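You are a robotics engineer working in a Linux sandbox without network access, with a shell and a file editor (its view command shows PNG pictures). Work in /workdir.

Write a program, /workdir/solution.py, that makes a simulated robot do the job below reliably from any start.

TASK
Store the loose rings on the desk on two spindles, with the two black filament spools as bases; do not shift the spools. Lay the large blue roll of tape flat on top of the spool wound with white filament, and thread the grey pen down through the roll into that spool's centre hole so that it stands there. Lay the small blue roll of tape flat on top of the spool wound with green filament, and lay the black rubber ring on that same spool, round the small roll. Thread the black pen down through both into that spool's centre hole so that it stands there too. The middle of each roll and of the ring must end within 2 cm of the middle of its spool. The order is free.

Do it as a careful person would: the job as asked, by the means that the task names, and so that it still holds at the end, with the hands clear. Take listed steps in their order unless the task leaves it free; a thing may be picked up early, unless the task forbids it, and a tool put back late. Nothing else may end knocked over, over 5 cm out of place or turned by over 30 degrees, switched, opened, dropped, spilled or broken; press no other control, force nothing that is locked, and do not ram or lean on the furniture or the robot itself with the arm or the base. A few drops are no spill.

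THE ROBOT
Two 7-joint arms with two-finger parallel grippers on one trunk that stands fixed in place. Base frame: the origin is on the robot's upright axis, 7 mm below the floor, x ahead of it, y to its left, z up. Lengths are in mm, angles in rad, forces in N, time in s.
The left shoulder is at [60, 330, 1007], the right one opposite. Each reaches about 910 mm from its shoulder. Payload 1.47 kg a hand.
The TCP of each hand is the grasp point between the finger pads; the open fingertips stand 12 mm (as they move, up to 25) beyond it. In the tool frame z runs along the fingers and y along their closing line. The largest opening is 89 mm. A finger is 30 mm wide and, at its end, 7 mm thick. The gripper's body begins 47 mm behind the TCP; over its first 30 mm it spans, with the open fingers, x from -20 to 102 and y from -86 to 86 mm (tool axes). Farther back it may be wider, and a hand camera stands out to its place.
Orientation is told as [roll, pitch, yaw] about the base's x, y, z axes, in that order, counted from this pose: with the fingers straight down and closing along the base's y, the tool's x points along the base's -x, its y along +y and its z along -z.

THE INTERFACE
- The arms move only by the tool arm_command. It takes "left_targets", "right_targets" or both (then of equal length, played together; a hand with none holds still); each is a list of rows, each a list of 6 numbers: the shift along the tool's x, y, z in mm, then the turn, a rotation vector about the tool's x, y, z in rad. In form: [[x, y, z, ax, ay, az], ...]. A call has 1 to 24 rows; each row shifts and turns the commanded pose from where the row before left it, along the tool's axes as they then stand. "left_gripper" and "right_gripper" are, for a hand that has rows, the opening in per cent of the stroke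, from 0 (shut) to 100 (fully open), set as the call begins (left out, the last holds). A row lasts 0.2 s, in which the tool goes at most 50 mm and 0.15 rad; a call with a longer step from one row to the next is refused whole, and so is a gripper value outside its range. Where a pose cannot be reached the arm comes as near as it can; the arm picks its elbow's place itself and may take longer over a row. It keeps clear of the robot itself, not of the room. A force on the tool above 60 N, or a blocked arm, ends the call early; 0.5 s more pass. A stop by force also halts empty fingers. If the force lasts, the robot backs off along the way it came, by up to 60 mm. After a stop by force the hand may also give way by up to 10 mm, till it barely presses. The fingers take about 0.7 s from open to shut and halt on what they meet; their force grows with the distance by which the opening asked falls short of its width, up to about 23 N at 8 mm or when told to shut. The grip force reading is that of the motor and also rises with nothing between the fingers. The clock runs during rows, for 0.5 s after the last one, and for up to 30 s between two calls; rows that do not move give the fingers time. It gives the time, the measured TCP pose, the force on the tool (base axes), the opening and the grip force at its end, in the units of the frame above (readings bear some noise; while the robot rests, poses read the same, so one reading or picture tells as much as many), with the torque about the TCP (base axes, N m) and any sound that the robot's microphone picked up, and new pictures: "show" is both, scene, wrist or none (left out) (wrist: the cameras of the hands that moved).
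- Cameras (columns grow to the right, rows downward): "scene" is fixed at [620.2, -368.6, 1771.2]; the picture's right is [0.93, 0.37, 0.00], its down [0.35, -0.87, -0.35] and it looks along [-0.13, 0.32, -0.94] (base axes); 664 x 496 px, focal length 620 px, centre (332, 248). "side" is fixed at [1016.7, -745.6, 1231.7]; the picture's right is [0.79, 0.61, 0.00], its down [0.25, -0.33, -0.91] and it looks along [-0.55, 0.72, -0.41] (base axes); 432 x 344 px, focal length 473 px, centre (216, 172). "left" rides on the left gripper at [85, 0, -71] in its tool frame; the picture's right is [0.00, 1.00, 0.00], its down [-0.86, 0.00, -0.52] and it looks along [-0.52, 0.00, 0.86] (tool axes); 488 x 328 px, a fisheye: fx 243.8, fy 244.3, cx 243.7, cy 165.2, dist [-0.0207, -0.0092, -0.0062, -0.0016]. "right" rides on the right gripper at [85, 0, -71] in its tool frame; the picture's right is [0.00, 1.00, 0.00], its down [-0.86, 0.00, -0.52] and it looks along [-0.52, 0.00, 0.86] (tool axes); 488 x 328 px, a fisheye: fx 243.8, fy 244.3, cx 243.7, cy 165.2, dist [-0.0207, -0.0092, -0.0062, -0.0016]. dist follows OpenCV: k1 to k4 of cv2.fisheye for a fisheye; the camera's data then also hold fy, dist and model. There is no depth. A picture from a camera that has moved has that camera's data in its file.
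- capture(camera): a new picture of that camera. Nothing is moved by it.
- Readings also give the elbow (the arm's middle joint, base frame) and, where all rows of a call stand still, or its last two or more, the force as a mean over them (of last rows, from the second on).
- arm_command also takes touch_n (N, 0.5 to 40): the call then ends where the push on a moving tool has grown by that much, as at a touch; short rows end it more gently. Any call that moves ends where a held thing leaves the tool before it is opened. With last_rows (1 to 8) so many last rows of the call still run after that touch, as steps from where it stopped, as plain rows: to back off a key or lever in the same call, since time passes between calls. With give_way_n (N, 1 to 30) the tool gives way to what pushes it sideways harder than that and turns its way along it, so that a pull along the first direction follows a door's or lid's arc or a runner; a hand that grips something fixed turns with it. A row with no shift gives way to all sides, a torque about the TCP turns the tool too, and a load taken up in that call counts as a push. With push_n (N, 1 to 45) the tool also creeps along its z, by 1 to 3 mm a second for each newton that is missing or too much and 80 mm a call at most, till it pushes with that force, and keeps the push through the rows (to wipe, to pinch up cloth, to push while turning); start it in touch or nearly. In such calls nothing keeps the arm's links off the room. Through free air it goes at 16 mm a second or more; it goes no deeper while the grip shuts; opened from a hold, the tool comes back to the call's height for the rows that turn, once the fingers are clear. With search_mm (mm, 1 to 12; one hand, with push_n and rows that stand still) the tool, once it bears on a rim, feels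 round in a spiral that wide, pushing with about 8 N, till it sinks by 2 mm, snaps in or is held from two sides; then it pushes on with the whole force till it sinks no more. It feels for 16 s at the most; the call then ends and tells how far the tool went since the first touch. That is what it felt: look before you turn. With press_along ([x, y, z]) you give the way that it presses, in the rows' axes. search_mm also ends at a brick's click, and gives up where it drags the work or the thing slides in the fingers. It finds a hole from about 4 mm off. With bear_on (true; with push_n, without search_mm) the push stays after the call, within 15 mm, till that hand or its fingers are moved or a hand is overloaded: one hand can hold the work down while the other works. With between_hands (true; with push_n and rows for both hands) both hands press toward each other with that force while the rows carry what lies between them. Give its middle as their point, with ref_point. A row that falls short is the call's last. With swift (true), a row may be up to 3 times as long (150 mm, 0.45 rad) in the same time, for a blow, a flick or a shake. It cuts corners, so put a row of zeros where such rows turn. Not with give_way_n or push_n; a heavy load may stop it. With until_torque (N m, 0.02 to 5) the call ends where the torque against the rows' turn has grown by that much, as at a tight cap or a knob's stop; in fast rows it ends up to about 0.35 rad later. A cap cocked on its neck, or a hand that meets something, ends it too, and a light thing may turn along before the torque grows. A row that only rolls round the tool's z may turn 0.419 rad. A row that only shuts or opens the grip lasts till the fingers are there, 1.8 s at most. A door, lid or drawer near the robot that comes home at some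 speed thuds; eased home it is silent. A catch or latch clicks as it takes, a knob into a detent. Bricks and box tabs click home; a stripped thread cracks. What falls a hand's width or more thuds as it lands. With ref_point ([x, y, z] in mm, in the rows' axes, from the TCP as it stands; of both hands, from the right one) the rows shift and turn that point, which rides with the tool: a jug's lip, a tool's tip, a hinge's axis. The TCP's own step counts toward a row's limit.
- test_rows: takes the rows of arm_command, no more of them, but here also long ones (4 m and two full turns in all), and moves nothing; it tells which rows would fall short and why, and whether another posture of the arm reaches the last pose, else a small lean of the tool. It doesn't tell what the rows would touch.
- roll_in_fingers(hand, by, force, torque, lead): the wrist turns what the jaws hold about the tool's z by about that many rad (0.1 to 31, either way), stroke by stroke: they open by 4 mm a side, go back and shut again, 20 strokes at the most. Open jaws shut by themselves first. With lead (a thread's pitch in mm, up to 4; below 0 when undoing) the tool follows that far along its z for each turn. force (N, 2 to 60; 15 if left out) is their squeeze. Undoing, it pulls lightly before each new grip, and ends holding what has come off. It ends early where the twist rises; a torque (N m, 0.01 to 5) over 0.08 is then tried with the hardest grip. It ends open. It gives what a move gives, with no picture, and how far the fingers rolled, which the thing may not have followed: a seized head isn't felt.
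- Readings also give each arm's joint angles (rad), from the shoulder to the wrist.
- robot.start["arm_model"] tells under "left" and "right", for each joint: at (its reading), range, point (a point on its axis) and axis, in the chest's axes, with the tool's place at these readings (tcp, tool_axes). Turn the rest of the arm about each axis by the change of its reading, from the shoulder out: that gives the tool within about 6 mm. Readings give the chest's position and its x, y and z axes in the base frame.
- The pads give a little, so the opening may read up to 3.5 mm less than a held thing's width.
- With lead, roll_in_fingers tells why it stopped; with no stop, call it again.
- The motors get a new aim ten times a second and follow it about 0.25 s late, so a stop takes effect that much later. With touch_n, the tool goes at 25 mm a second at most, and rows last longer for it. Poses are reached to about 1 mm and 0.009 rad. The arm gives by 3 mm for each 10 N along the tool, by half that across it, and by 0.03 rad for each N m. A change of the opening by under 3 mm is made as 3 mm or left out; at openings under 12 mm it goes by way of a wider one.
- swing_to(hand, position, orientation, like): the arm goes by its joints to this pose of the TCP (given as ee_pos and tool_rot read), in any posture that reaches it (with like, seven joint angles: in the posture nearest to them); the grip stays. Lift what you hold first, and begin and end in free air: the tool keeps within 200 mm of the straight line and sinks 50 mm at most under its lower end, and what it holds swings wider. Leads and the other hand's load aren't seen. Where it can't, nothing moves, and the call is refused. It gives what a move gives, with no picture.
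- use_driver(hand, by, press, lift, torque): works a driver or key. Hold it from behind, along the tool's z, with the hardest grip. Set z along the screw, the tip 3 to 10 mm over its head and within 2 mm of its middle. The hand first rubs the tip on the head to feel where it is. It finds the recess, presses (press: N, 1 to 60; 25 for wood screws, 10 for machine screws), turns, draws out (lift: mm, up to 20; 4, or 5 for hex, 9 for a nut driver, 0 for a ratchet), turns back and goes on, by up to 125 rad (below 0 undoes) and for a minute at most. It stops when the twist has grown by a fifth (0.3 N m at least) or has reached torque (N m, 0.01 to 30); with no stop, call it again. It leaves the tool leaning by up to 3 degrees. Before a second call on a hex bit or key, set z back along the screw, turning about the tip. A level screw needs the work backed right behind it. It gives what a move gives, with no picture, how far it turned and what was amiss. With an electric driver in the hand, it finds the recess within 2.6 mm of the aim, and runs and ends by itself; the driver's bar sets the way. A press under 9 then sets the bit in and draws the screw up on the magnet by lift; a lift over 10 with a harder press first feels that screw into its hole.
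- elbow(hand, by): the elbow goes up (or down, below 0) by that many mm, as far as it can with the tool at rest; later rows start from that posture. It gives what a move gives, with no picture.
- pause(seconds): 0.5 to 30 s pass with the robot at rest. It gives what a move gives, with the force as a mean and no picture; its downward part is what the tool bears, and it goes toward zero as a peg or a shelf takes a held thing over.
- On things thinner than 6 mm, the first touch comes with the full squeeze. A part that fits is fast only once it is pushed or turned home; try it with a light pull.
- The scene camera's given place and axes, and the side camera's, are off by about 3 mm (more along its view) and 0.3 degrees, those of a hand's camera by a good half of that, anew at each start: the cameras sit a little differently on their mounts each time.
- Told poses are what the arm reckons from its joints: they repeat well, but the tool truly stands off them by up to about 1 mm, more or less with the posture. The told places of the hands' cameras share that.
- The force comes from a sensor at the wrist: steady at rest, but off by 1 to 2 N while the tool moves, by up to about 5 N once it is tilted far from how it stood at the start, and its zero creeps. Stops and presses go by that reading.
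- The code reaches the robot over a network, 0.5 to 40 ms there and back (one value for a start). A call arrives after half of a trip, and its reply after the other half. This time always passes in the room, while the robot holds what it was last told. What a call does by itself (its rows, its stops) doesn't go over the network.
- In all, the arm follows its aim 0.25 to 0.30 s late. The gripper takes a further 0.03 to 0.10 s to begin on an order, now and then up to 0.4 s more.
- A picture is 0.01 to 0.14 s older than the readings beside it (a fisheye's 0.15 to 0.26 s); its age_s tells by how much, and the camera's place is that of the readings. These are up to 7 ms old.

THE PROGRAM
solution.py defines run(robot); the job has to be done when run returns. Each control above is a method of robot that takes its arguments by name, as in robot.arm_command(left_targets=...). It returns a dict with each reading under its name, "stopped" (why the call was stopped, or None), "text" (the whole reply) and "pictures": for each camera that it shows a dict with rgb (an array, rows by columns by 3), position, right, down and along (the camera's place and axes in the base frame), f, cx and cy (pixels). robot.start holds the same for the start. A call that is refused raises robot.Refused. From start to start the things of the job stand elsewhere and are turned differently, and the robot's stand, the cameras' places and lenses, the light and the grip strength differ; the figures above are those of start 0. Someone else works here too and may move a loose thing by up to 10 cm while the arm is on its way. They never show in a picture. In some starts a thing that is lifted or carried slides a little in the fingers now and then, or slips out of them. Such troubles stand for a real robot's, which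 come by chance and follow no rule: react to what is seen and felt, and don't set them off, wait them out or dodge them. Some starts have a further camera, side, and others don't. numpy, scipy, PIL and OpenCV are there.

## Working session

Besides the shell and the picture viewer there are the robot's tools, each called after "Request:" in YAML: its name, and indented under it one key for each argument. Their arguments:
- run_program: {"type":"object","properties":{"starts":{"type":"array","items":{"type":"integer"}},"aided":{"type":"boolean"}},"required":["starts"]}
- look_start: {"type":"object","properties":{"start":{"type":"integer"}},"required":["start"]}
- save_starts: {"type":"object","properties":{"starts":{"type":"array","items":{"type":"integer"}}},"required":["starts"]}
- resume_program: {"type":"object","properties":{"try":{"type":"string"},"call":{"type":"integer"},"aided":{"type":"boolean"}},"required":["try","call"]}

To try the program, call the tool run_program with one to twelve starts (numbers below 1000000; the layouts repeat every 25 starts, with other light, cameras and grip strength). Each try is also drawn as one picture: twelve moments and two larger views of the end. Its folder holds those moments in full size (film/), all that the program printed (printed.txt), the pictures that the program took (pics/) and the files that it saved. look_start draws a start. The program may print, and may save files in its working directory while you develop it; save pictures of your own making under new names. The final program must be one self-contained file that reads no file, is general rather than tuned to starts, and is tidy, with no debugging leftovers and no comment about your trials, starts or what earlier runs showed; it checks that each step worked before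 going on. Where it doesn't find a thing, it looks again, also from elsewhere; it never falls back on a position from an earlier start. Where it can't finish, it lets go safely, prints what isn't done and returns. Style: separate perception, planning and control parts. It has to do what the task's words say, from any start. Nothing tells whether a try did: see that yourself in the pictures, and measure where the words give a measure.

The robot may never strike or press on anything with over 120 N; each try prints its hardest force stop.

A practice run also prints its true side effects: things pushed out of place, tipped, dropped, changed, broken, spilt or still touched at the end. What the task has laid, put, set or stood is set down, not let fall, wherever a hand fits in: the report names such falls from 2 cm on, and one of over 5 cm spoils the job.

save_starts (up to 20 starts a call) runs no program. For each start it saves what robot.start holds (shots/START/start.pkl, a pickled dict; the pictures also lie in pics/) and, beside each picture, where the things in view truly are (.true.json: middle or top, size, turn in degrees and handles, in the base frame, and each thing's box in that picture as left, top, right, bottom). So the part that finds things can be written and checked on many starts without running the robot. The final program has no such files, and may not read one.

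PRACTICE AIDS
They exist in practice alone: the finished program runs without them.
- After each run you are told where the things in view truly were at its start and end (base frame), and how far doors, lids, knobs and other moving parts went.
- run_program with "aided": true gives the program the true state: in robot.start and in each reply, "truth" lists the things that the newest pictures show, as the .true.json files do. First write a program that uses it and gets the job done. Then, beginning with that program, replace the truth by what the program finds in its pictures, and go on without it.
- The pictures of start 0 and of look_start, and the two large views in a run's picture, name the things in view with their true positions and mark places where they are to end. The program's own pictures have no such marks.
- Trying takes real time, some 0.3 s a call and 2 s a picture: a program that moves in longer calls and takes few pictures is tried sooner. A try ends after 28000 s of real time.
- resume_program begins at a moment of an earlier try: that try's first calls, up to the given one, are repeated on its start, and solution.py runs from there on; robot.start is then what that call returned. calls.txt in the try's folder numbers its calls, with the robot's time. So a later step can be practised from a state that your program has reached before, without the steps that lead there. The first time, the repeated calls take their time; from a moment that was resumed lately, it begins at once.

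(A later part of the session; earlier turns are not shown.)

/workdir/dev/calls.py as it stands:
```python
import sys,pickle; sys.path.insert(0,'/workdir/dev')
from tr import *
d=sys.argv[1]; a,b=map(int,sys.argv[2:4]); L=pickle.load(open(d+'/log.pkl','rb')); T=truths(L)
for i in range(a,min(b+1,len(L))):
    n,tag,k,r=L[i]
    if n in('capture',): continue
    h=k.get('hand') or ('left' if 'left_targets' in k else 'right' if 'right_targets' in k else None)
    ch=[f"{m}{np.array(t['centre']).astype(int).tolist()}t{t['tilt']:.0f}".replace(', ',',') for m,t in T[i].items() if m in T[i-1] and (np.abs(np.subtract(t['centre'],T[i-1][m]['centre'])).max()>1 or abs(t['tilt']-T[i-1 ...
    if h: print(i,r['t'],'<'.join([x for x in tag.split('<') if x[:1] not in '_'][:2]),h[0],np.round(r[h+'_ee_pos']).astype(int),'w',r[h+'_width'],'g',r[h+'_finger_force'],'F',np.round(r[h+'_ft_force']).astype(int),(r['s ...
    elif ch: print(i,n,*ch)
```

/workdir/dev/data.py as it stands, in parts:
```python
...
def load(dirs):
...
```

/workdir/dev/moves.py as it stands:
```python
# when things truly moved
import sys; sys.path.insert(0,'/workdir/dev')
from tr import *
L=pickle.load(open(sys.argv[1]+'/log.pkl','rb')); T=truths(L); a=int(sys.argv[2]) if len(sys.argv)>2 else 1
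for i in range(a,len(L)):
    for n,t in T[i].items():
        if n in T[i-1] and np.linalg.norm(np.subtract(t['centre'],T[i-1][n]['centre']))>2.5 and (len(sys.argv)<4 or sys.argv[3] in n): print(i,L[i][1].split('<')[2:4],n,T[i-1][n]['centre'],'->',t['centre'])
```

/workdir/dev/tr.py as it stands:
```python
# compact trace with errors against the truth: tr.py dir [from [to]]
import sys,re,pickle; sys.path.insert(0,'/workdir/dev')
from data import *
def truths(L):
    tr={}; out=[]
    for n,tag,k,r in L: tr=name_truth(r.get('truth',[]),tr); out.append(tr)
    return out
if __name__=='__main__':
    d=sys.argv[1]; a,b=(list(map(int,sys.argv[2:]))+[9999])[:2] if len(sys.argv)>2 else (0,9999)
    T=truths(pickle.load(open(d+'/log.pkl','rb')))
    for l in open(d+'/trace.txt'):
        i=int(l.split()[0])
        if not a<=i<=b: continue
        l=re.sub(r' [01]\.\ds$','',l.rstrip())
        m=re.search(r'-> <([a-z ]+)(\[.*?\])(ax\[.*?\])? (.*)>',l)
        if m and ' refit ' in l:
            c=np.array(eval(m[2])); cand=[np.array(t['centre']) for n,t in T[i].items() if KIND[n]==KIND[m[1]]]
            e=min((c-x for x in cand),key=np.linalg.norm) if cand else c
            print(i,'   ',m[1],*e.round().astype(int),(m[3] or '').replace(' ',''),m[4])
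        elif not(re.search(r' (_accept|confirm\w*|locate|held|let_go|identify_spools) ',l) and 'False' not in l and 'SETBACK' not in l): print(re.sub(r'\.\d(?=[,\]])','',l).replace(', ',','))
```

```bash
cd /workdir && python3 dev/moves.py runs/027_start56 150 pen | grep -v "carry\|lower" | cut -c1-150;  python3 dev/tr.py runs/027_start56 150 | grep "SETBACK\|next_move\|pinpoint\|lower\|seat\|spindle" | grep -v "pick_up" | cut -c1-150; grep "_accept.*pen.*True" runs/027_start56/trace.txt | awk '$1>200' | cut -c1-110 | grep -v "^[0-9]*    " | head -50
```

```text
156 ['glide', '_drop'] black pen [535.0, -35.0, 824.0] -> [535.0, -35.0, 814.0]
157 ['glide', '_drop'] black pen [535.0, -35.0, 814.0] -> [540.0, -39.0, 813.0]
158 ['_drop', '_faulty'] black pen [540.0, -39.0, 813.0] -> [579.0, -74.0, 774.0]
370 ['feel', 'seat_has_changed'] grey pen [376.0, 40.0, 821.0] -> [376.0, 40.0, 803.0]
371 ['glide', 'seat_has_changed'] grey pen [376.0, 40.0, 803.0] -> [376.0, 40.0, 820.0]
373 ['glide', 'let_go'] grey pen [376.0, 40.0, 804.0] -> [329.0, 2.0, 743.0]
374 ['feel', 'let_go'] grey pen [329.0, 2.0, 743.0] -> [328.0, 3.0, 739.0]
501 ['park', 'survey'] black pen [531.0, -76.0, 803.0] -> [468.0, -134.0, 738.0]
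537 ['feel', 'seat_has_changed'] black pen [502.0, -72.0, 820.0] -> [502.0, -71.0, 803.0]
538 ['glide', 'seat_has_changed'] black pen [502.0, -71.0, 803.0] -> [502.0, -72.0, 819.0]
153  seat [black pen[17,0,51]ax[-0.71,-0,-0.71]] -> black pen[17,0,51]ax[-0.71,-0,-0.71]
159 store [black pen] -> SETBACK DROP black pen on green spool
176   pinpoint [[] black pen] -> True 5.8s
176  next_move [black pen] -> [G(right cost3.2 lean57 o28 [541,-39,764]) black pen[666,-125,803]]
195  seat [black pen[37,0,35]ax[-0.93,0,-0.37]] -> black pen[33,-0,39]ax[-0.88,0,-0.48]
195  seat [black pen[37,0,35]ax[-0.93,0,-0.37]] -> black pen[33,-0,39]ax[-0.88,0,-0.48]
198 store [black pen] -> SETBACK the black pen slipped
219   pinpoint [[] black pen] -> False 6.8s
230   pinpoint [[] black pen] -> True 6.9s
230  next_move [black pen] -> [G(left cost0.9 lean32 o28 [534,-70,773]) black pen[666,-125,803]]
234 store [black pen] -> SETBACK the black pen is no longer where it was
251   pinpoint [[] black pen] -> False 7.2s
260   pinpoint [[] black pen] -> False 6.9s
270   pinpoint [[] black pen] -> True 5.9s
270  next_move [black pen] -> [G(left cost0.5 lean9 o28 [613,98,880]) black pen[666,-125,803]]
274 store [black pen] -> SETBACK the black pen is no longer where it was
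285  next_move [black pen] -> [G(right cost2.3 lean-6 o28 [606,103,880]) black pen[666,-125,803]]
290 store [black pen] -> SETBACK the black pen is no longer where it was
313   pinpoint [[] black pen] -> False 7.1s
324   pinpoint [[] black pen] -> False 7.2s
333   pinpoint [[] black pen] -> False 7.5s
342   pinpoint [[] black pen] -> False 5.9s
352   pinpoint [[] black pen] -> False 6.9s
369  seat [grey pen[17,-0,51]ax[-0.71,-0,-0.71]] -> grey pen[16,-0,52]ax[-0.69,-0,-0.72]
371  seat [grey pen[16,-0,50]ax[-0.71,-0,-0.71]] -> grey pen[16,-0,50]ax[-0.71,-0,-0.71]
372 store [grey pen] -> SETBACK the grey pen slipped
395   pinpoint [[] black pen] -> True 6.4s
404   pinpoint [[] grey pen] -> False 6.0s
413   pinpoint [[] grey pen] -> False 4.0s
422   pinpoint [[] grey pen] -> False 6.8s
431   pinpoint [[] grey pen] -> True 5.9s
431  next_move [black pen] -> [G(right cost1.7 lean45 o28 [310,50,762]) black pen[666,-125,803]]
436  next_move [black pen] -> [G(right cost1.0 lean45 o28 [309,48,762]) black pen[666,-125,803]]
454  seat [black pen[17,-0,51]ax[-0.71,-0,-0.71]] -> black pen[17,-0,51]ax[-0.71,-0,-0.71]
462   lower [] -> True
468    spindle_length [green spool[666,-125,753]] -> 51.93
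468  next_move [grey pen] -> SETBACK there is no way to take the grey pen 690.3s
468 store [grey pen] -> SETBACK there is no way to take the grey pen 690.3s
477   spindle_length [green spool[666,-125,753]] -> 44.90
487   pinpoint [[] grey pen] -> False 6.4s
496   pinpoint [[] grey pen] -> True 6.1s
496  next_move [grey pen] -> [G(right cost0.9 lean43 o28 [536,-84,763]) grey pen[616,74,803]]
500 store [grey pen] -> SETBACK the grey pen is no longer where it was
508   spindle_length [green spool[666,-125,753]] -> 47.64
517   pinpoint [[] grey pen] -> True 6.2s
517  next_move [grey pen] -> [G(right cost1.8 lean45 o28 [445,-176,762]) grey pen[616,74,803]]
536  seat [grey pen[17,0,51]ax[-0.71,-0,-0.71]] -> grey pen[16,-0,52]ax[-0.69,-0,-0.73]
538  seat [grey pen[16,0,51]ax[-0.71,-0,-0.71]] -> grey pen[16,0,51]ax[-0.71,-0,-0.71]
548   lower [] -> True
554    spindle_length [white spool[616,74,753]] -> 67.41
559   spindle_length [white spool[616,74,753]] -> 59.95
562   spindle_length [green spool[666,-125,753]] -> 43.21
210   _accept [<grey pen[325.5, 6.6, 737.9]ax[0.34, -0.94, 0.0] v1.00 e0.93 c1.00>] -> True 0.0s
242   _accept [<grey pen[325.4, 6.8, 737.9]ax[0.34, -0.94, 0.0] v1.00 e0.93 c1.00>] -> True 0.0s
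282   _accept [<black pen[600.2, 76.8, 836.8]ax[0.18, 0.79, 0.58] v0.98 e0.76 c0.36>] -> True 0.0s
285   _accept [<grey pen[325.4, 6.7, 737.9]ax[0.34, -0.94, 0.0] v1.00 e0.93 c0.99>] -> True 0.0s
304   _accept [<grey pen[325.4, 6.7, 737.9]ax[0.34, -0.94, 0.0] v1.00 e0.94 c1.00>] -> True 0.0s
386   _accept [<black pen[325.5, 3.8, 737.9]ax[0.35, -0.94, 0.0] v1.00 e0.96 c1.00>] -> True 0.0s
477   _accept [<grey pen[662.9, -90.0, 848.5]ax[0.01, 0.67, 0.74] v0.89 e0.48 c0.90>] -> True 0.0s
508   _accept [<grey pen[464.1, -133.6, 737.9]ax[-0.5, -0.87, 0.0] v1.00 e0.94 c0.87>] -> True 0.0s
```

```bash
cd /workdir && cat dev/t_light.py | head -20; for p in black grey; do cat runs/01[78]_*/trace.txt runs/02[13]_*/trace.txt | grep "lightness \[$p" | awk '$1>8{print $(NF-1)}' | sort -n | tr '\n' ' '; echo; done; for d in runs/01[78]_* runs/02[13]_*; do grep "lightness" $d/trace.txt | awk '$1<=8{print $(NF-1)}' | sort -n| tr '\n' ' '; echo -n "| "; done; echo; python3 dev/calls.py runs/027_start56 364 376 | cut -c1-200; python3 dev/calls.py runs/027_start56 186 199 | cut -c1-200; python3 - <<'E'
import pickle
L=pickle.load(open('/workdir/runs/027_start56/log.pkl','rb'))
print(L[372][3]['stopped'])
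E
```

```text
exec(open('/workdir/dev/common.py').read())
R=pickle.load(open('/workdir/dev/set1.pkl','rb'))
ims=[]
for r in R:
    if r['tag']=='survey':
        T=tthings(r); S=Sight(mkview(r),tdesk(r['s']))
        print(r['s'],[round(S.lightness(S.fit([T[n]],(5,5,0),(0,0,.02)).thing),2) for n in PENS],[round(S.greenness(S.fit([T[n]],(5,5,0)).thing),2) for n in SPOOLS])
    if r['tag'] in('hover:black pen','hover:grey pen','placed:black pen','placed:grey pen') and r['s'] in (0,5,7): ims.append(gamma(r['pic']['rgb']))
montage(ims[:12],4,'/tmp/b.png')
-1.20 -1.15 -1.14 -1.13 -1.09 -1.07 -1.07 -1.06 -1.05 -1.04 -1.04 -1.04 -1.04 -1.04 -1.04 -1.03 -1.03 -1.03 -1.03 -1.02 -1.02 -1.01 -1.00 -1.00 -0.99 -0.99 -0.98 -0.97 -0.95 -0.95 -0.95 -0.92 -0.91 -0.91 -0.91 -0.91 -0.90 -0.86 -0.86 -0.85 -0.84 -0.83 -0.83 -0.81 -0.81 -0.77 -0.77 -0.73 -0.73 -0.73 -0.69 -0.65 -0.64 -0.64 -0.63 -0.63 -0.63 -0.63 -0.62 -0.62 -0.61 -0.61 -0.60 -0.60 -0.50 
-0.25 -0.24 -0.24 -0.22 -0.22 -0.21 -0.21 -0.21 -0.21 -0.21 -0.20 -0.20 -0.19 -0.19 -0.12 -0.11 -0.11 -0.11 -0.11 -0.10 -0.10 -0.10 -0.10 -0.10 -0.10 -0.10 -0.10 -0.07 0.06 0.06 0.07 0.08 
-0.76 -0.09 | -1.18 -0.12 | -1.12 -0.24 | -0.77 0.08 | -0.61 -0.19 | -0.77 0.03 | -0.76 -0.11 | -0.76 0.08 | -0.62 -0.19 | -1.04 -0.20 | -0.75 -0.32 | -1.04 -0.11 | -1.08 -0.08 | -0.70 -0.05 | -0.96 -0.24 | -1.04 -0.11 | -1.14 -0.15 | -1.01 -0.25 | -1.29 -0.31 | -0.99 0.11 | -1.19 -0.16 | -0.56 -0.15 | -1.12 -0.27 | -1.20 -0.14 | -1.12 0.06 | 
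364 590.2 set_opening<pick_up r [344 -41 762] w 10.5 g 17.1 F [ 0  0 -1] 
365 591.2 set_opening<pick_up r [344 -41 762] w 10.5 g 17.0 F [0 0 0] 
366 592.4 glide<carry r [344 -41 773] w 10.5 g 17.2 F [ 0  0 -1]  grey pen[327,4,748]t0
367 596.2 glide<carry r [353  49 868] w 10.5 g 17.3 F [ 0 -1 -1]  grey pen[376,41,821]t90
370 601.9 feel<seat_has_changed r [353  49 851] w 10.5 g 16.8 F [ 0 -1 -1] row 20 : the force on the tool changed by  grey pen[376,40,803]t90
371 603.1 glide<seat_has_changed r [353  49 868] w 10.5 g 16.9 F [ 0 -1 -1]  grey pen[376,40,820]t90
372 604.5 glide<carry r [353  49 877] w 9.2 g 3.6 F [ 0 -1 -1] row 3 : the held thing left the tool; the  grey pen[376,40,804]t91
373 609.4 glide<let_go r [344 -41 769] w 9.2 g 25.7 F [ 0 -1  1]  grey pen[329,2,743]t31
374 611.2 feel<let_go r [344 -40 762] w 9.2 g 25.6 F [ 0 -1  1]  grey pen[328,3,739]t30
375 612.3 set_opening<release r [344 -41 762] w 13.3 g 0.1 F [ 0 -1  0]  grey pen[326,2,738]t0
186 260.2 glide<descend r [541 -42 763] w 28.6 g 0.0 F [-1 -1  0] 
189 262.9 set_opening<pick_up r [541 -42 763] w 10.5 g 17.1 F [-1  0  0] 
190 263.8 set_opening<pick_up r [541 -42 763] w 10.5 g 17.0 F [-1 -1  0] 
191 265.1 glide<carry r [541 -42 772] w 10.5 g 17.2 F [ 0 -1 -1]  black pen[579,-74,784]t65
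192 270.4 glide<carry r [513 -69 942] w 10.5 g 17.1 F [-1  0 -1]  black pen[529,-82,894]t97
193 271.9 glide<carry r [518 -60 942] w 10.5 g 17.6 F [ 0 -1 -1]  black pen[530,-74,894]t91
196 274.8 glide<carry r [517 -59 952] w 10.5 g 17.2 F [-1 -1  0]  black pen[529,-73,904]t91
197 275.9 glide<carry r [525 -68 954] w 10.5 g 17.2 F [-1  0 -1]  black pen[534,-79,905]t88
198 277.1 glide<carry r [526 -69 944] w 7.5 g 0.1 F [-1 -1  0] row 3 : the held thing left the tool; the  black pen[532,-77,805]t90
199 278.1 set_opening<release r [526 -69 944] w 13.6 g 0.0 F [-1 -1  0]  black pen[531,-77,803]t91
stopped in row 3 (right hand): the held thing left the tool; the commanded pose is now the measured one
```

```bash
cd /workdir && wc -l src/* && cat src/0_model.py && cat dev/build.sh dev/drop.py dev/ed.py
```

```text
  342 src/0_model.py
  493 src/1_perception.py
  478 src/2_planning.py
  111 src/3_control.py
  299 src/4_job.py
 1723 total
"""Stores two rolls of tape and a rubber ring on two filament spools, with a pen as each spindle.

The parts, in order: the model of the workplace, perception, planning, control and the job.
Lengths are in mm and angles in rad; a pose is a 4 x 4 matrix in the base frame.
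"""
from contextlib import suppress
from dataclasses import dataclass, field, replace
from functools import lru_cache
from itertools import product

import cv2
import numpy as np
from scipy import ndimage
from scipy.spatial.distance import cdist
from scipy.spatial.transform import Rotation

# ======================================================================================
# Model of the workplace
# ======================================================================================

HANDS = ("left", "right")
UP = np.array([0.0, 0.0, 1.0])
LEVEL = np.array([1.0, 1.0, 0.0])
TCP = np.zeros(3)
FINGERS_DOWN = np.diag([-1.0, 1.0, -1.0])
FULL_OPENING = 89.0
FINGER_WIDTH = 30.0
CAMERA_PLACE = np.array([85.0, 0.0, -71.0])


@dataclass(frozen=True)
class Shape:
    """A round body: the radii of its bore and its outside, its length, its edges' radius."""
    inner: float
    outer: float
    length: float
    rounding: float = 0.0


WHITE_SPOOL, GREEN_SPOOL = "white spool", "green spool"
LARGE_ROLL, SMALL_ROLL, RING = "large roll", "small roll", "rubber ring"
GREY_PEN, BLACK_PEN, TOY = "grey pen", "black pen", "red toy"
SPOOLS = (WHITE_SPOOL, GREEN_SPOOL)
ROLLS = (LARGE_ROLL, SMALL_ROLL)
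PENS = (GREY_PEN, BLACK_PEN)
SPOOL_SHAPE = Shape(15.5, 59.5, 40.0)
PEN_SHAPE = Shape(0.0, 4.6, 140.0)
SHAPES = {
    WHITE_SPOOL: SPOOL_SHAPE, GREEN_SPOOL: SPOOL_SHAPE, GREY_PEN: PEN_SHAPE, BLACK_PEN: PEN_SHAPE,
    LARGE_ROLL: Shape(38.0, 56.0, 25.0), SMALL_ROLL: Shape(17.0, 31.0, 19.0),
    RING: Shape(49.4, 68.6, 19.2, 9.6), TOY: Shape(0.0, 30.0, 54.0),
}
# What goes on which spool, in working order: the pens come last, as they stand in the way.
BASE_OF = {SMALL_ROLL: GREEN_SPOOL, RING: GREEN_SPOOL, LARGE_ROLL: WHITE_SPOOL,
           BLACK_PEN: GREEN_SPOOL, GREY_PEN: WHITE_SPOOL}
CENTRED = 15.0
# The share by which a grip shortens the rubber ring along the closing line.
RING_SQUASH = 0.08

USUAL_DESK_HEIGHT = 740.0
DESK_DEPTH = 550.0
WORK_AREA_LENGTH = 500.0
# Keep-out boxes round the fittings, in the frame of the desk as it is found in the pictures:
# along the desk from its free end, forward from its back edge, up from its top.
KEEP_OUT = {
    "wall": ((-3000, -3000, -800), (3000, -12, 2000)),
    "clothes": ((-3000, -100, 150), (-240, 45, 2000)),
    "keyboard": ((508, 335, 0), (850, 475, 20)),
    "computer": ((512, 70, 0), (670, 210, 55)),
    "monitor": ((580, 110, 50), (1300, 230, 520)),
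    "chair back": ((520, 780, -800), (1400, 1500, 400)),
}


class Setback(Exception):
    """A step did not work out; the job looks again and may try anew."""


class Slip(Setback):
    """A thing has left the fingers or no longer sits well in them."""


def unit(vectors):
    return vectors / np.maximum(np.linalg.norm(vectors, axis=-1, keepdims=True), 1e-9)


def turn(axis, angle):
    """The rotation matrix about a unit axis; several angles give several matrices."""
    x, y, z = axis
    cross = np.array([[0.0, -z, y], [z, 0.0, -x], [-y, x, 0.0]])
    angle = np.asarray(angle, float)[..., None, None]
    return np.eye(3) + np.sin(angle) * cross + (1 - np.cos(angle)) * (cross @ cross)


def angle_between(a, b):
    return float(np.arccos(np.clip(a @ b, -1.0, 1.0)))


def least_turn(a, b):
    """The smallest rotation that lays one axis along another, whichever way they point."""
    b = b if a @ b >= 0 else -b
    return turn(unit(np.cross(a, b)), angle_between(a, b))


def level_distance(a, b):
    return np.linalg.norm((a - b) * LEVEL, axis=-1)


def across(axis):
    """Two unit vectors that are square to the axis and to each other."""
    first = unit(np.cross(axis, [0.0, 1.0, 0.0] if abs(axis[2]) > 0.7 else UP))
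    return first, np.cross(axis, first)


def spokes(axis, count):
    """Unit vectors spread evenly round an axis."""
    first, second = across(axis)
    angles = np.arange(count)[:, None] * 2 * np.pi / count
    return np.cos(angles) * first + np.sin(angles) * second


def make_pose(rotation, position):
    pose = np.zeros(np.shape(rotation)[:-2] + (4, 4))
    pose[..., :3, :3], pose[..., :3, 3], pose[..., 3, 3] = rotation, position, 1.0
    return pose


def shifted(pose, shift):
    return make_pose(pose[..., :3, :3], pose[..., :3, 3] + shift)


def apply(pose, points):
    """Carries points (N x 3) out of a pose's frame; several poses give several sets."""
    return points @ np.swapaxes(pose[..., :3, :3], -1, -2) + pose[..., None, :3, 3]


def pose_step(start, end):
    """The shift and the rotation vector that lead from one pose to another, in the first's axes."""
    step = np.linalg.inv(start) @ end
    return step[:3, 3], Rotation.from_matrix(step[:3, :3]).as_rotvec()


def straight_line(start, end, stride, twist, pivot=TCP, eased=False):
    """Poses from start (left out) to end, in steps of at most stride mm of the pivot and twist rad."""
    to_pivot, from_pivot = make_pose(np.eye(3), pivot), make_pose(np.eye(3), -pivot)
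    shift, spin = pose_step(start @ to_pivot, end @ to_pivot)
    steps = max(np.linalg.norm(shift) / stride, np.linalg.norm(spin) / twist)
    rows = np.arange(max(1, int(np.ceil(steps))) + 2 * eased) + 1
    paces = np.minimum(np.minimum(rows, rows[::-1]), 3 if eased else 1)
    share = np.cumsum(paces)[:, None] / paces.sum()
    return start @ to_pivot @ make_pose(Rotation.from_rotvec(share * spin).as_matrix(), share * shift) @ from_pivot


@dataclass(frozen=True, eq=False)
class Thing:
    """A thing at a place. A held or standing pen's axis points from its foot to its head."""
    name: str
    centre: np.ndarray
    axis: np.ndarray

    @property
    def shape(self):
        return SHAPES[self.name]

    @property
    def top(self):
        return self.centre + self.axis * self.shape.length / 2

    @property
    def foot(self):
        return self.centre - self.axis * self.shape.length / 2

    @property
    def tilt(self):
        return float(np.arccos(min(1.0, abs(self.axis[2]))))

    @property
    def is_upright_pen(self):
        return self.name in PENS and self.tilt < 0.65

    def moved(self, pose):
        return Thing(self.name, pose[:3, :3] @ self.centre + pose[:3, 3], pose[:3, :3] @ self.axis)

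    def laid_on(self, spot):
        """The thing lying flat with its middle over a spot."""
        if self.name in PENS:
            return Thing(self.name, spot + UP * self.shape.outer, unit(self.axis * LEVEL))
        return Thing(self.name, spot + UP * self.shape.length / 2, UP)

    def distance(self, points):
        """The distance of points from the surface, below zero inside."""
        shape, offset = self.shape, points - self.centre
        height = offset @ self.axis
        radius = np.sqrt(np.maximum(np.einsum("...i,...i", offset, offset) - height ** 2, 0.0))
        sideways = radius - shape.outer
        if shape.inner:
            sideways = np.maximum(sideways, shape.inner - radius)
        a, b = sideways + shape.rounding, np.abs(height) - shape.length / 2 + shape.rounding
        outside = np.hypot(np.maximum(a, 0.0), np.maximum(b, 0.0))
        return outside + np.minimum(np.maximum(a, b), 0.0) - shape.rounding

    def balls(self):
        """Centres and radii of balls that fill the thing."""
        shape = self.shape
        if not shape.inner:
            return np.linspace(self.foot, self.top, 24), np.full(24, shape.outer)
        centres = self.centre + spokes(self.axis, 24) * (shape.inner + shape.outer) / 2
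        return centres, np.full(24, shape.length / 2)

    def takes_place_of(self, others, within=6.0):
        return any((other.distance(self.balls()[0]) < within).mean() > 0.4 for other in others)

    def gap(self, other):
        centres, radii = self.balls()
        return (other.distance(centres) - radii).min()

    def rests_on(self, spool):
        return level_distance(self.centre, spool.centre) < spool.shape.outer and self.centre[2] > spool.top[2]


@dataclass
class Desk:
    """The desk top: the back corner of its free end, and its axes (rows: along, forward, up)."""
    corner: np.ndarray
    axes: np.ndarray

    @property
    def height(self):
        return self.corner[2]

    def from_base(self, points):
        return (points - self.corner) @ self.axes.T

    def to_base(self, points):
        return np.asarray(points, float) @ self.axes + self.corner

    def inset(self, points):
        """How far inside the top's edges points lie."""
        along, forward, _ = np.moveaxis(self.from_base(points), -1, 0)
        return np.minimum(along, np.minimum(forward, DESK_DEPTH - forward))

    def distance(self, points):
        return points[..., 2] - self.height

    def below(self, point):
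        return point * LEVEL + UP * self.height

    def fitting_distances(self, points):
        """How far outside each of the keep-out boxes points lie."""
        local = self.from_base(points)
        for low, high in KEEP_OUT.values():
            along, forward, up = np.moveaxis(np.maximum(np.subtract(low, local), np.subtract(local, high)), -1, 0)
            yield np.maximum(np.maximum(along, forward), up)

    def bears(self, thing):
        """Whether a thing lies flat on the desk, rather than on or against another thing."""
        return thing.name in SPOOLS or thing.centre[2] < thing.laid_on(self.corner).centre[2] + 3.5

    def quarters(self):
        """The middles of the work area's quarters."""
        return self.to_base(np.array(list(product((0.25, 0.75), (0.25, 0.75), [0.0]))) * [WORK_AREA_LENGTH, DESK_DEPTH, 0.0])


@dataclass
class World:
    """What is known of the workplace at the moment; a thing that is lost is not in it."""
    desk: Desk
    things: dict = field(default_factory=dict)

    def note(self, thing):
        self.things[thing.name] = thing

    def forget(self, name):
        self.things.pop(name, None)

    def others(self, *names):
        return [thing for name, thing in self.things.items() if name not in names]

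    def set_desk_height(self, height):
        rise = UP * (height - self.desk.height)
        self.desk.corner = self.desk.corner + rise
        for thing in self.others():
            self.note(replace(thing, centre=thing.centre + rise))

    def goal(self, name):
        """The thing as it is to end."""
        spool = self.things[BASE_OF[name]]
        rest = spool.foot if name in PENS else spool.top
        return Thing(name, rest + UP * SHAPES[name].length / 2, UP)

    def stack(self, spool):
        """A spool and what is on it."""
        return [self.things[spool], *(thing for thing in self.others(spool) if thing.rests_on(self.things[spool]))]

    def base_under(self, thing):
        """The name of the spool that a thing rests on, or None."""
        return next((spool.name for spool in self.others() if spool.name in SPOOLS and thing.rests_on(spool)), None)

    def could_have_fallen_so(self, thing):
        """Whether a thing rests on something without being inside it, and is not merely its twin."""
        others = self.others(thing.name)
        twins = [other for other in others if other.shape == thing.shape]
        return (abs(min(map(thing.gap, [self.desk, *others]))) < 10.0 and not thing.is_upright_pen
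                and not thing.takes_place_of(others, 1.5) and not thing.takes_place_of(twins))

    def is_stored(self, name):
        thing, spool = self.things.get(name), self.things.get(BASE_OF[name])
        if not (thing and spool):
            return False
        if name in PENS:
            return thing.is_upright_pen and thing.distance(spool.top) < spool.shape.inner
        return thing.rests_on(spool) and thing.tilt < 0.1 and level_distance(thing.centre, spool.centre) < CENTRED


def fingertip_reach(opening):
    """How far the fingertips stand beyond the TCP: they swing on links of 55 mm."""
    return float(np.sqrt(55.0 ** 2 - (opening / 2 - 9.0) ** 2) - 30.0)


@lru_cache(maxsize=None)
def hand_balls(opening):
    """The hand's outline in the tool frame: centres, radii, and which belong to the fingers."""
    half, tip = opening / 2, fingertip_reach(opening)
    profile = ((0, 0), (7, 0), (7, 6), (12, 12), (12, 22), (13, 33), (16, 45))
    fingers = [(x, side * (half + out), tip - back, 0.0)
               for side, x, (out, back) in product((-1, 1), np.linspace(-15, 15, 5), profile)]
    knuckles = ((half + 20, tip - 55), (half + 28, tip - 62), (48 + 0.34 * opening, -34 - 0.32 * opening))
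    rest = [(x, side * y, z, 8.0) for side, x, (y, z) in product((-1, 1), (-6, 6), knuckles)]
    for z, depth in zip(np.linspace(-57, -141, 7), np.linspace(19, 29, 7)):
        rest += [(x, y, z, 11.0) for x, y in product((-depth, depth), np.linspace(-42, 42, 7))]
        rest += [(0.0, y, z, 12.0) for y in (-42, 0, 42)]
    rest += [(-54, y, z, 7.0) for y, z in product((-12, 0, 12), np.linspace(-80, -116, 4))]
    rest += [(92, 0, -81, 21.0), (70, 0, -95, 10.0), (52, 0, -107, 10.0)]
    rest += [(0, 0, z, 52.0) for z in (-165, -205, -245)]
    balls = np.array(fingers + rest, float)
    return balls[:, :3], balls[:, 3], np.arange(len(balls)) < len(fingers)


def lowest_fingertip(pose, opening):
    centres, _, is_finger = hand_balls(opening)
    tips = apply(pose, centres[is_finger])
    return tips[tips[:, 2].argmin()]
#!/bin/sh
cd /workdir
cat src/0_model.py src/1_perception.py src/2_planning.py src/3_control.py src/4_job.py > solution.py
[ "$1" = final ] || cat dev/rec.py >> solution.py
python3 -m py_compile solution.py

# ---- development: forced drops, to practise the recovery ----
def _drop(self,name,on,rng):
    W=self.world; sup=W.things[on]; top=max(t.top[2] for t in (W.stack(on) if on in SPOOLS else [sup]) if not t.is_upright_pen)+5*(on in PENS)
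    for _ in range(40):
        d=spokes(UP,72)[rng.integers(72)]; R=SHAPES[name].outer; Rs=sup.shape.outer
        if name in PENS and rng.random()<.75: goal=Thing(name,(sup.centre+d*(Rs+rng.uniform(55,110)))*LEVEL+UP*(W.desk.height+70),UP)
        elif name in PENS: goal=Thing(name,(sup.centre+d*Rs*rng.uniform(0,.6))*LEVEL+UP*(top+8),spokes(UP,72)[rng.integers(72)])
        else: goal=Thing(name,(sup.centre+d*(Rs+R-8)*rng.uniform(.25,1))*LEVEL+UP*(top+8+SHAPES[name].length/2),UP)
        q=W.desk.from_base(goal.centre)
        if W.desk.inset(goal.centre)<90 or q[0]>440 or min(t.distance(goal.centre*LEVEL+t.centre*UP) for t in W.others(name) if level_distance(t.centre,sup.centre)>30)<R+15: continue
        g=self.planner.grasp(W.things[name],goal)
        if g and self.pick_up(g,goal): break
    else: print('no drop',name); return
    arm=self.arms[g.hand]; self.carry(arm,goal); h=arm.held.moved(arm.aim); arm.glide(shifted(arm.aim,UP*(goal.centre[2]-h.centre[2]+8*goal.is_upright_pen+1)))
    if goal.is_upright_pen:
        f=arm.held.moved(arm.aim).foot; Rm=turn(np.cross(d,UP),.09); arm.glide(make_pose(Rm,f-Rm@f)@arm.aim)
    h=arm.held; self.lose(h.moved(arm.pose)); arm.held=None; arm.set_opening(min(89,arm.opening+(70 if goal.is_upright_pen else 14))); arm.glide(*way_out(arm.aim)); raise Slip(f'DROP {name} on {on}')
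_store=Job.store
def _faulty(self,name):
    if not hasattr(self,'rng'): self.rng=np.random.default_rng(int(self.robot.start['pictures']['scene']['rgb'][:3].sum()))
    rng=self.rng
    if self.tries[name]==1 and rng.random()<(.9 if name in PENS else .55):
        loose=[t.name for t in self.world.others(name,TOY,*SPOOLS) if not self.world.is_stored(t.name)]
        _drop(self,name,loose[rng.integers(len(loose))] if loose and name not in PENS and rng.random()<.35 else BASE_OF[name],rng)
    _store(self,name)
Job.store=_faulty
M,P,L,C,J=['/workdir/src/'+x for x in('0_model.py','1_perception.py','2_planning.py','3_control.py','4_job.py')]
def sub(path, old, new):
    s=open(path).read(); assert s.count(old)==1,(path,old,s.count(old)); open(path,'w').write(s.replace(old,new))
def between(path, a, b, new):
    s=open(path).read(); i=s.index(a); j=s.index(b,i+1) if b else len(s); open(path,'w').write(s[:i]+new+s[j:])
```

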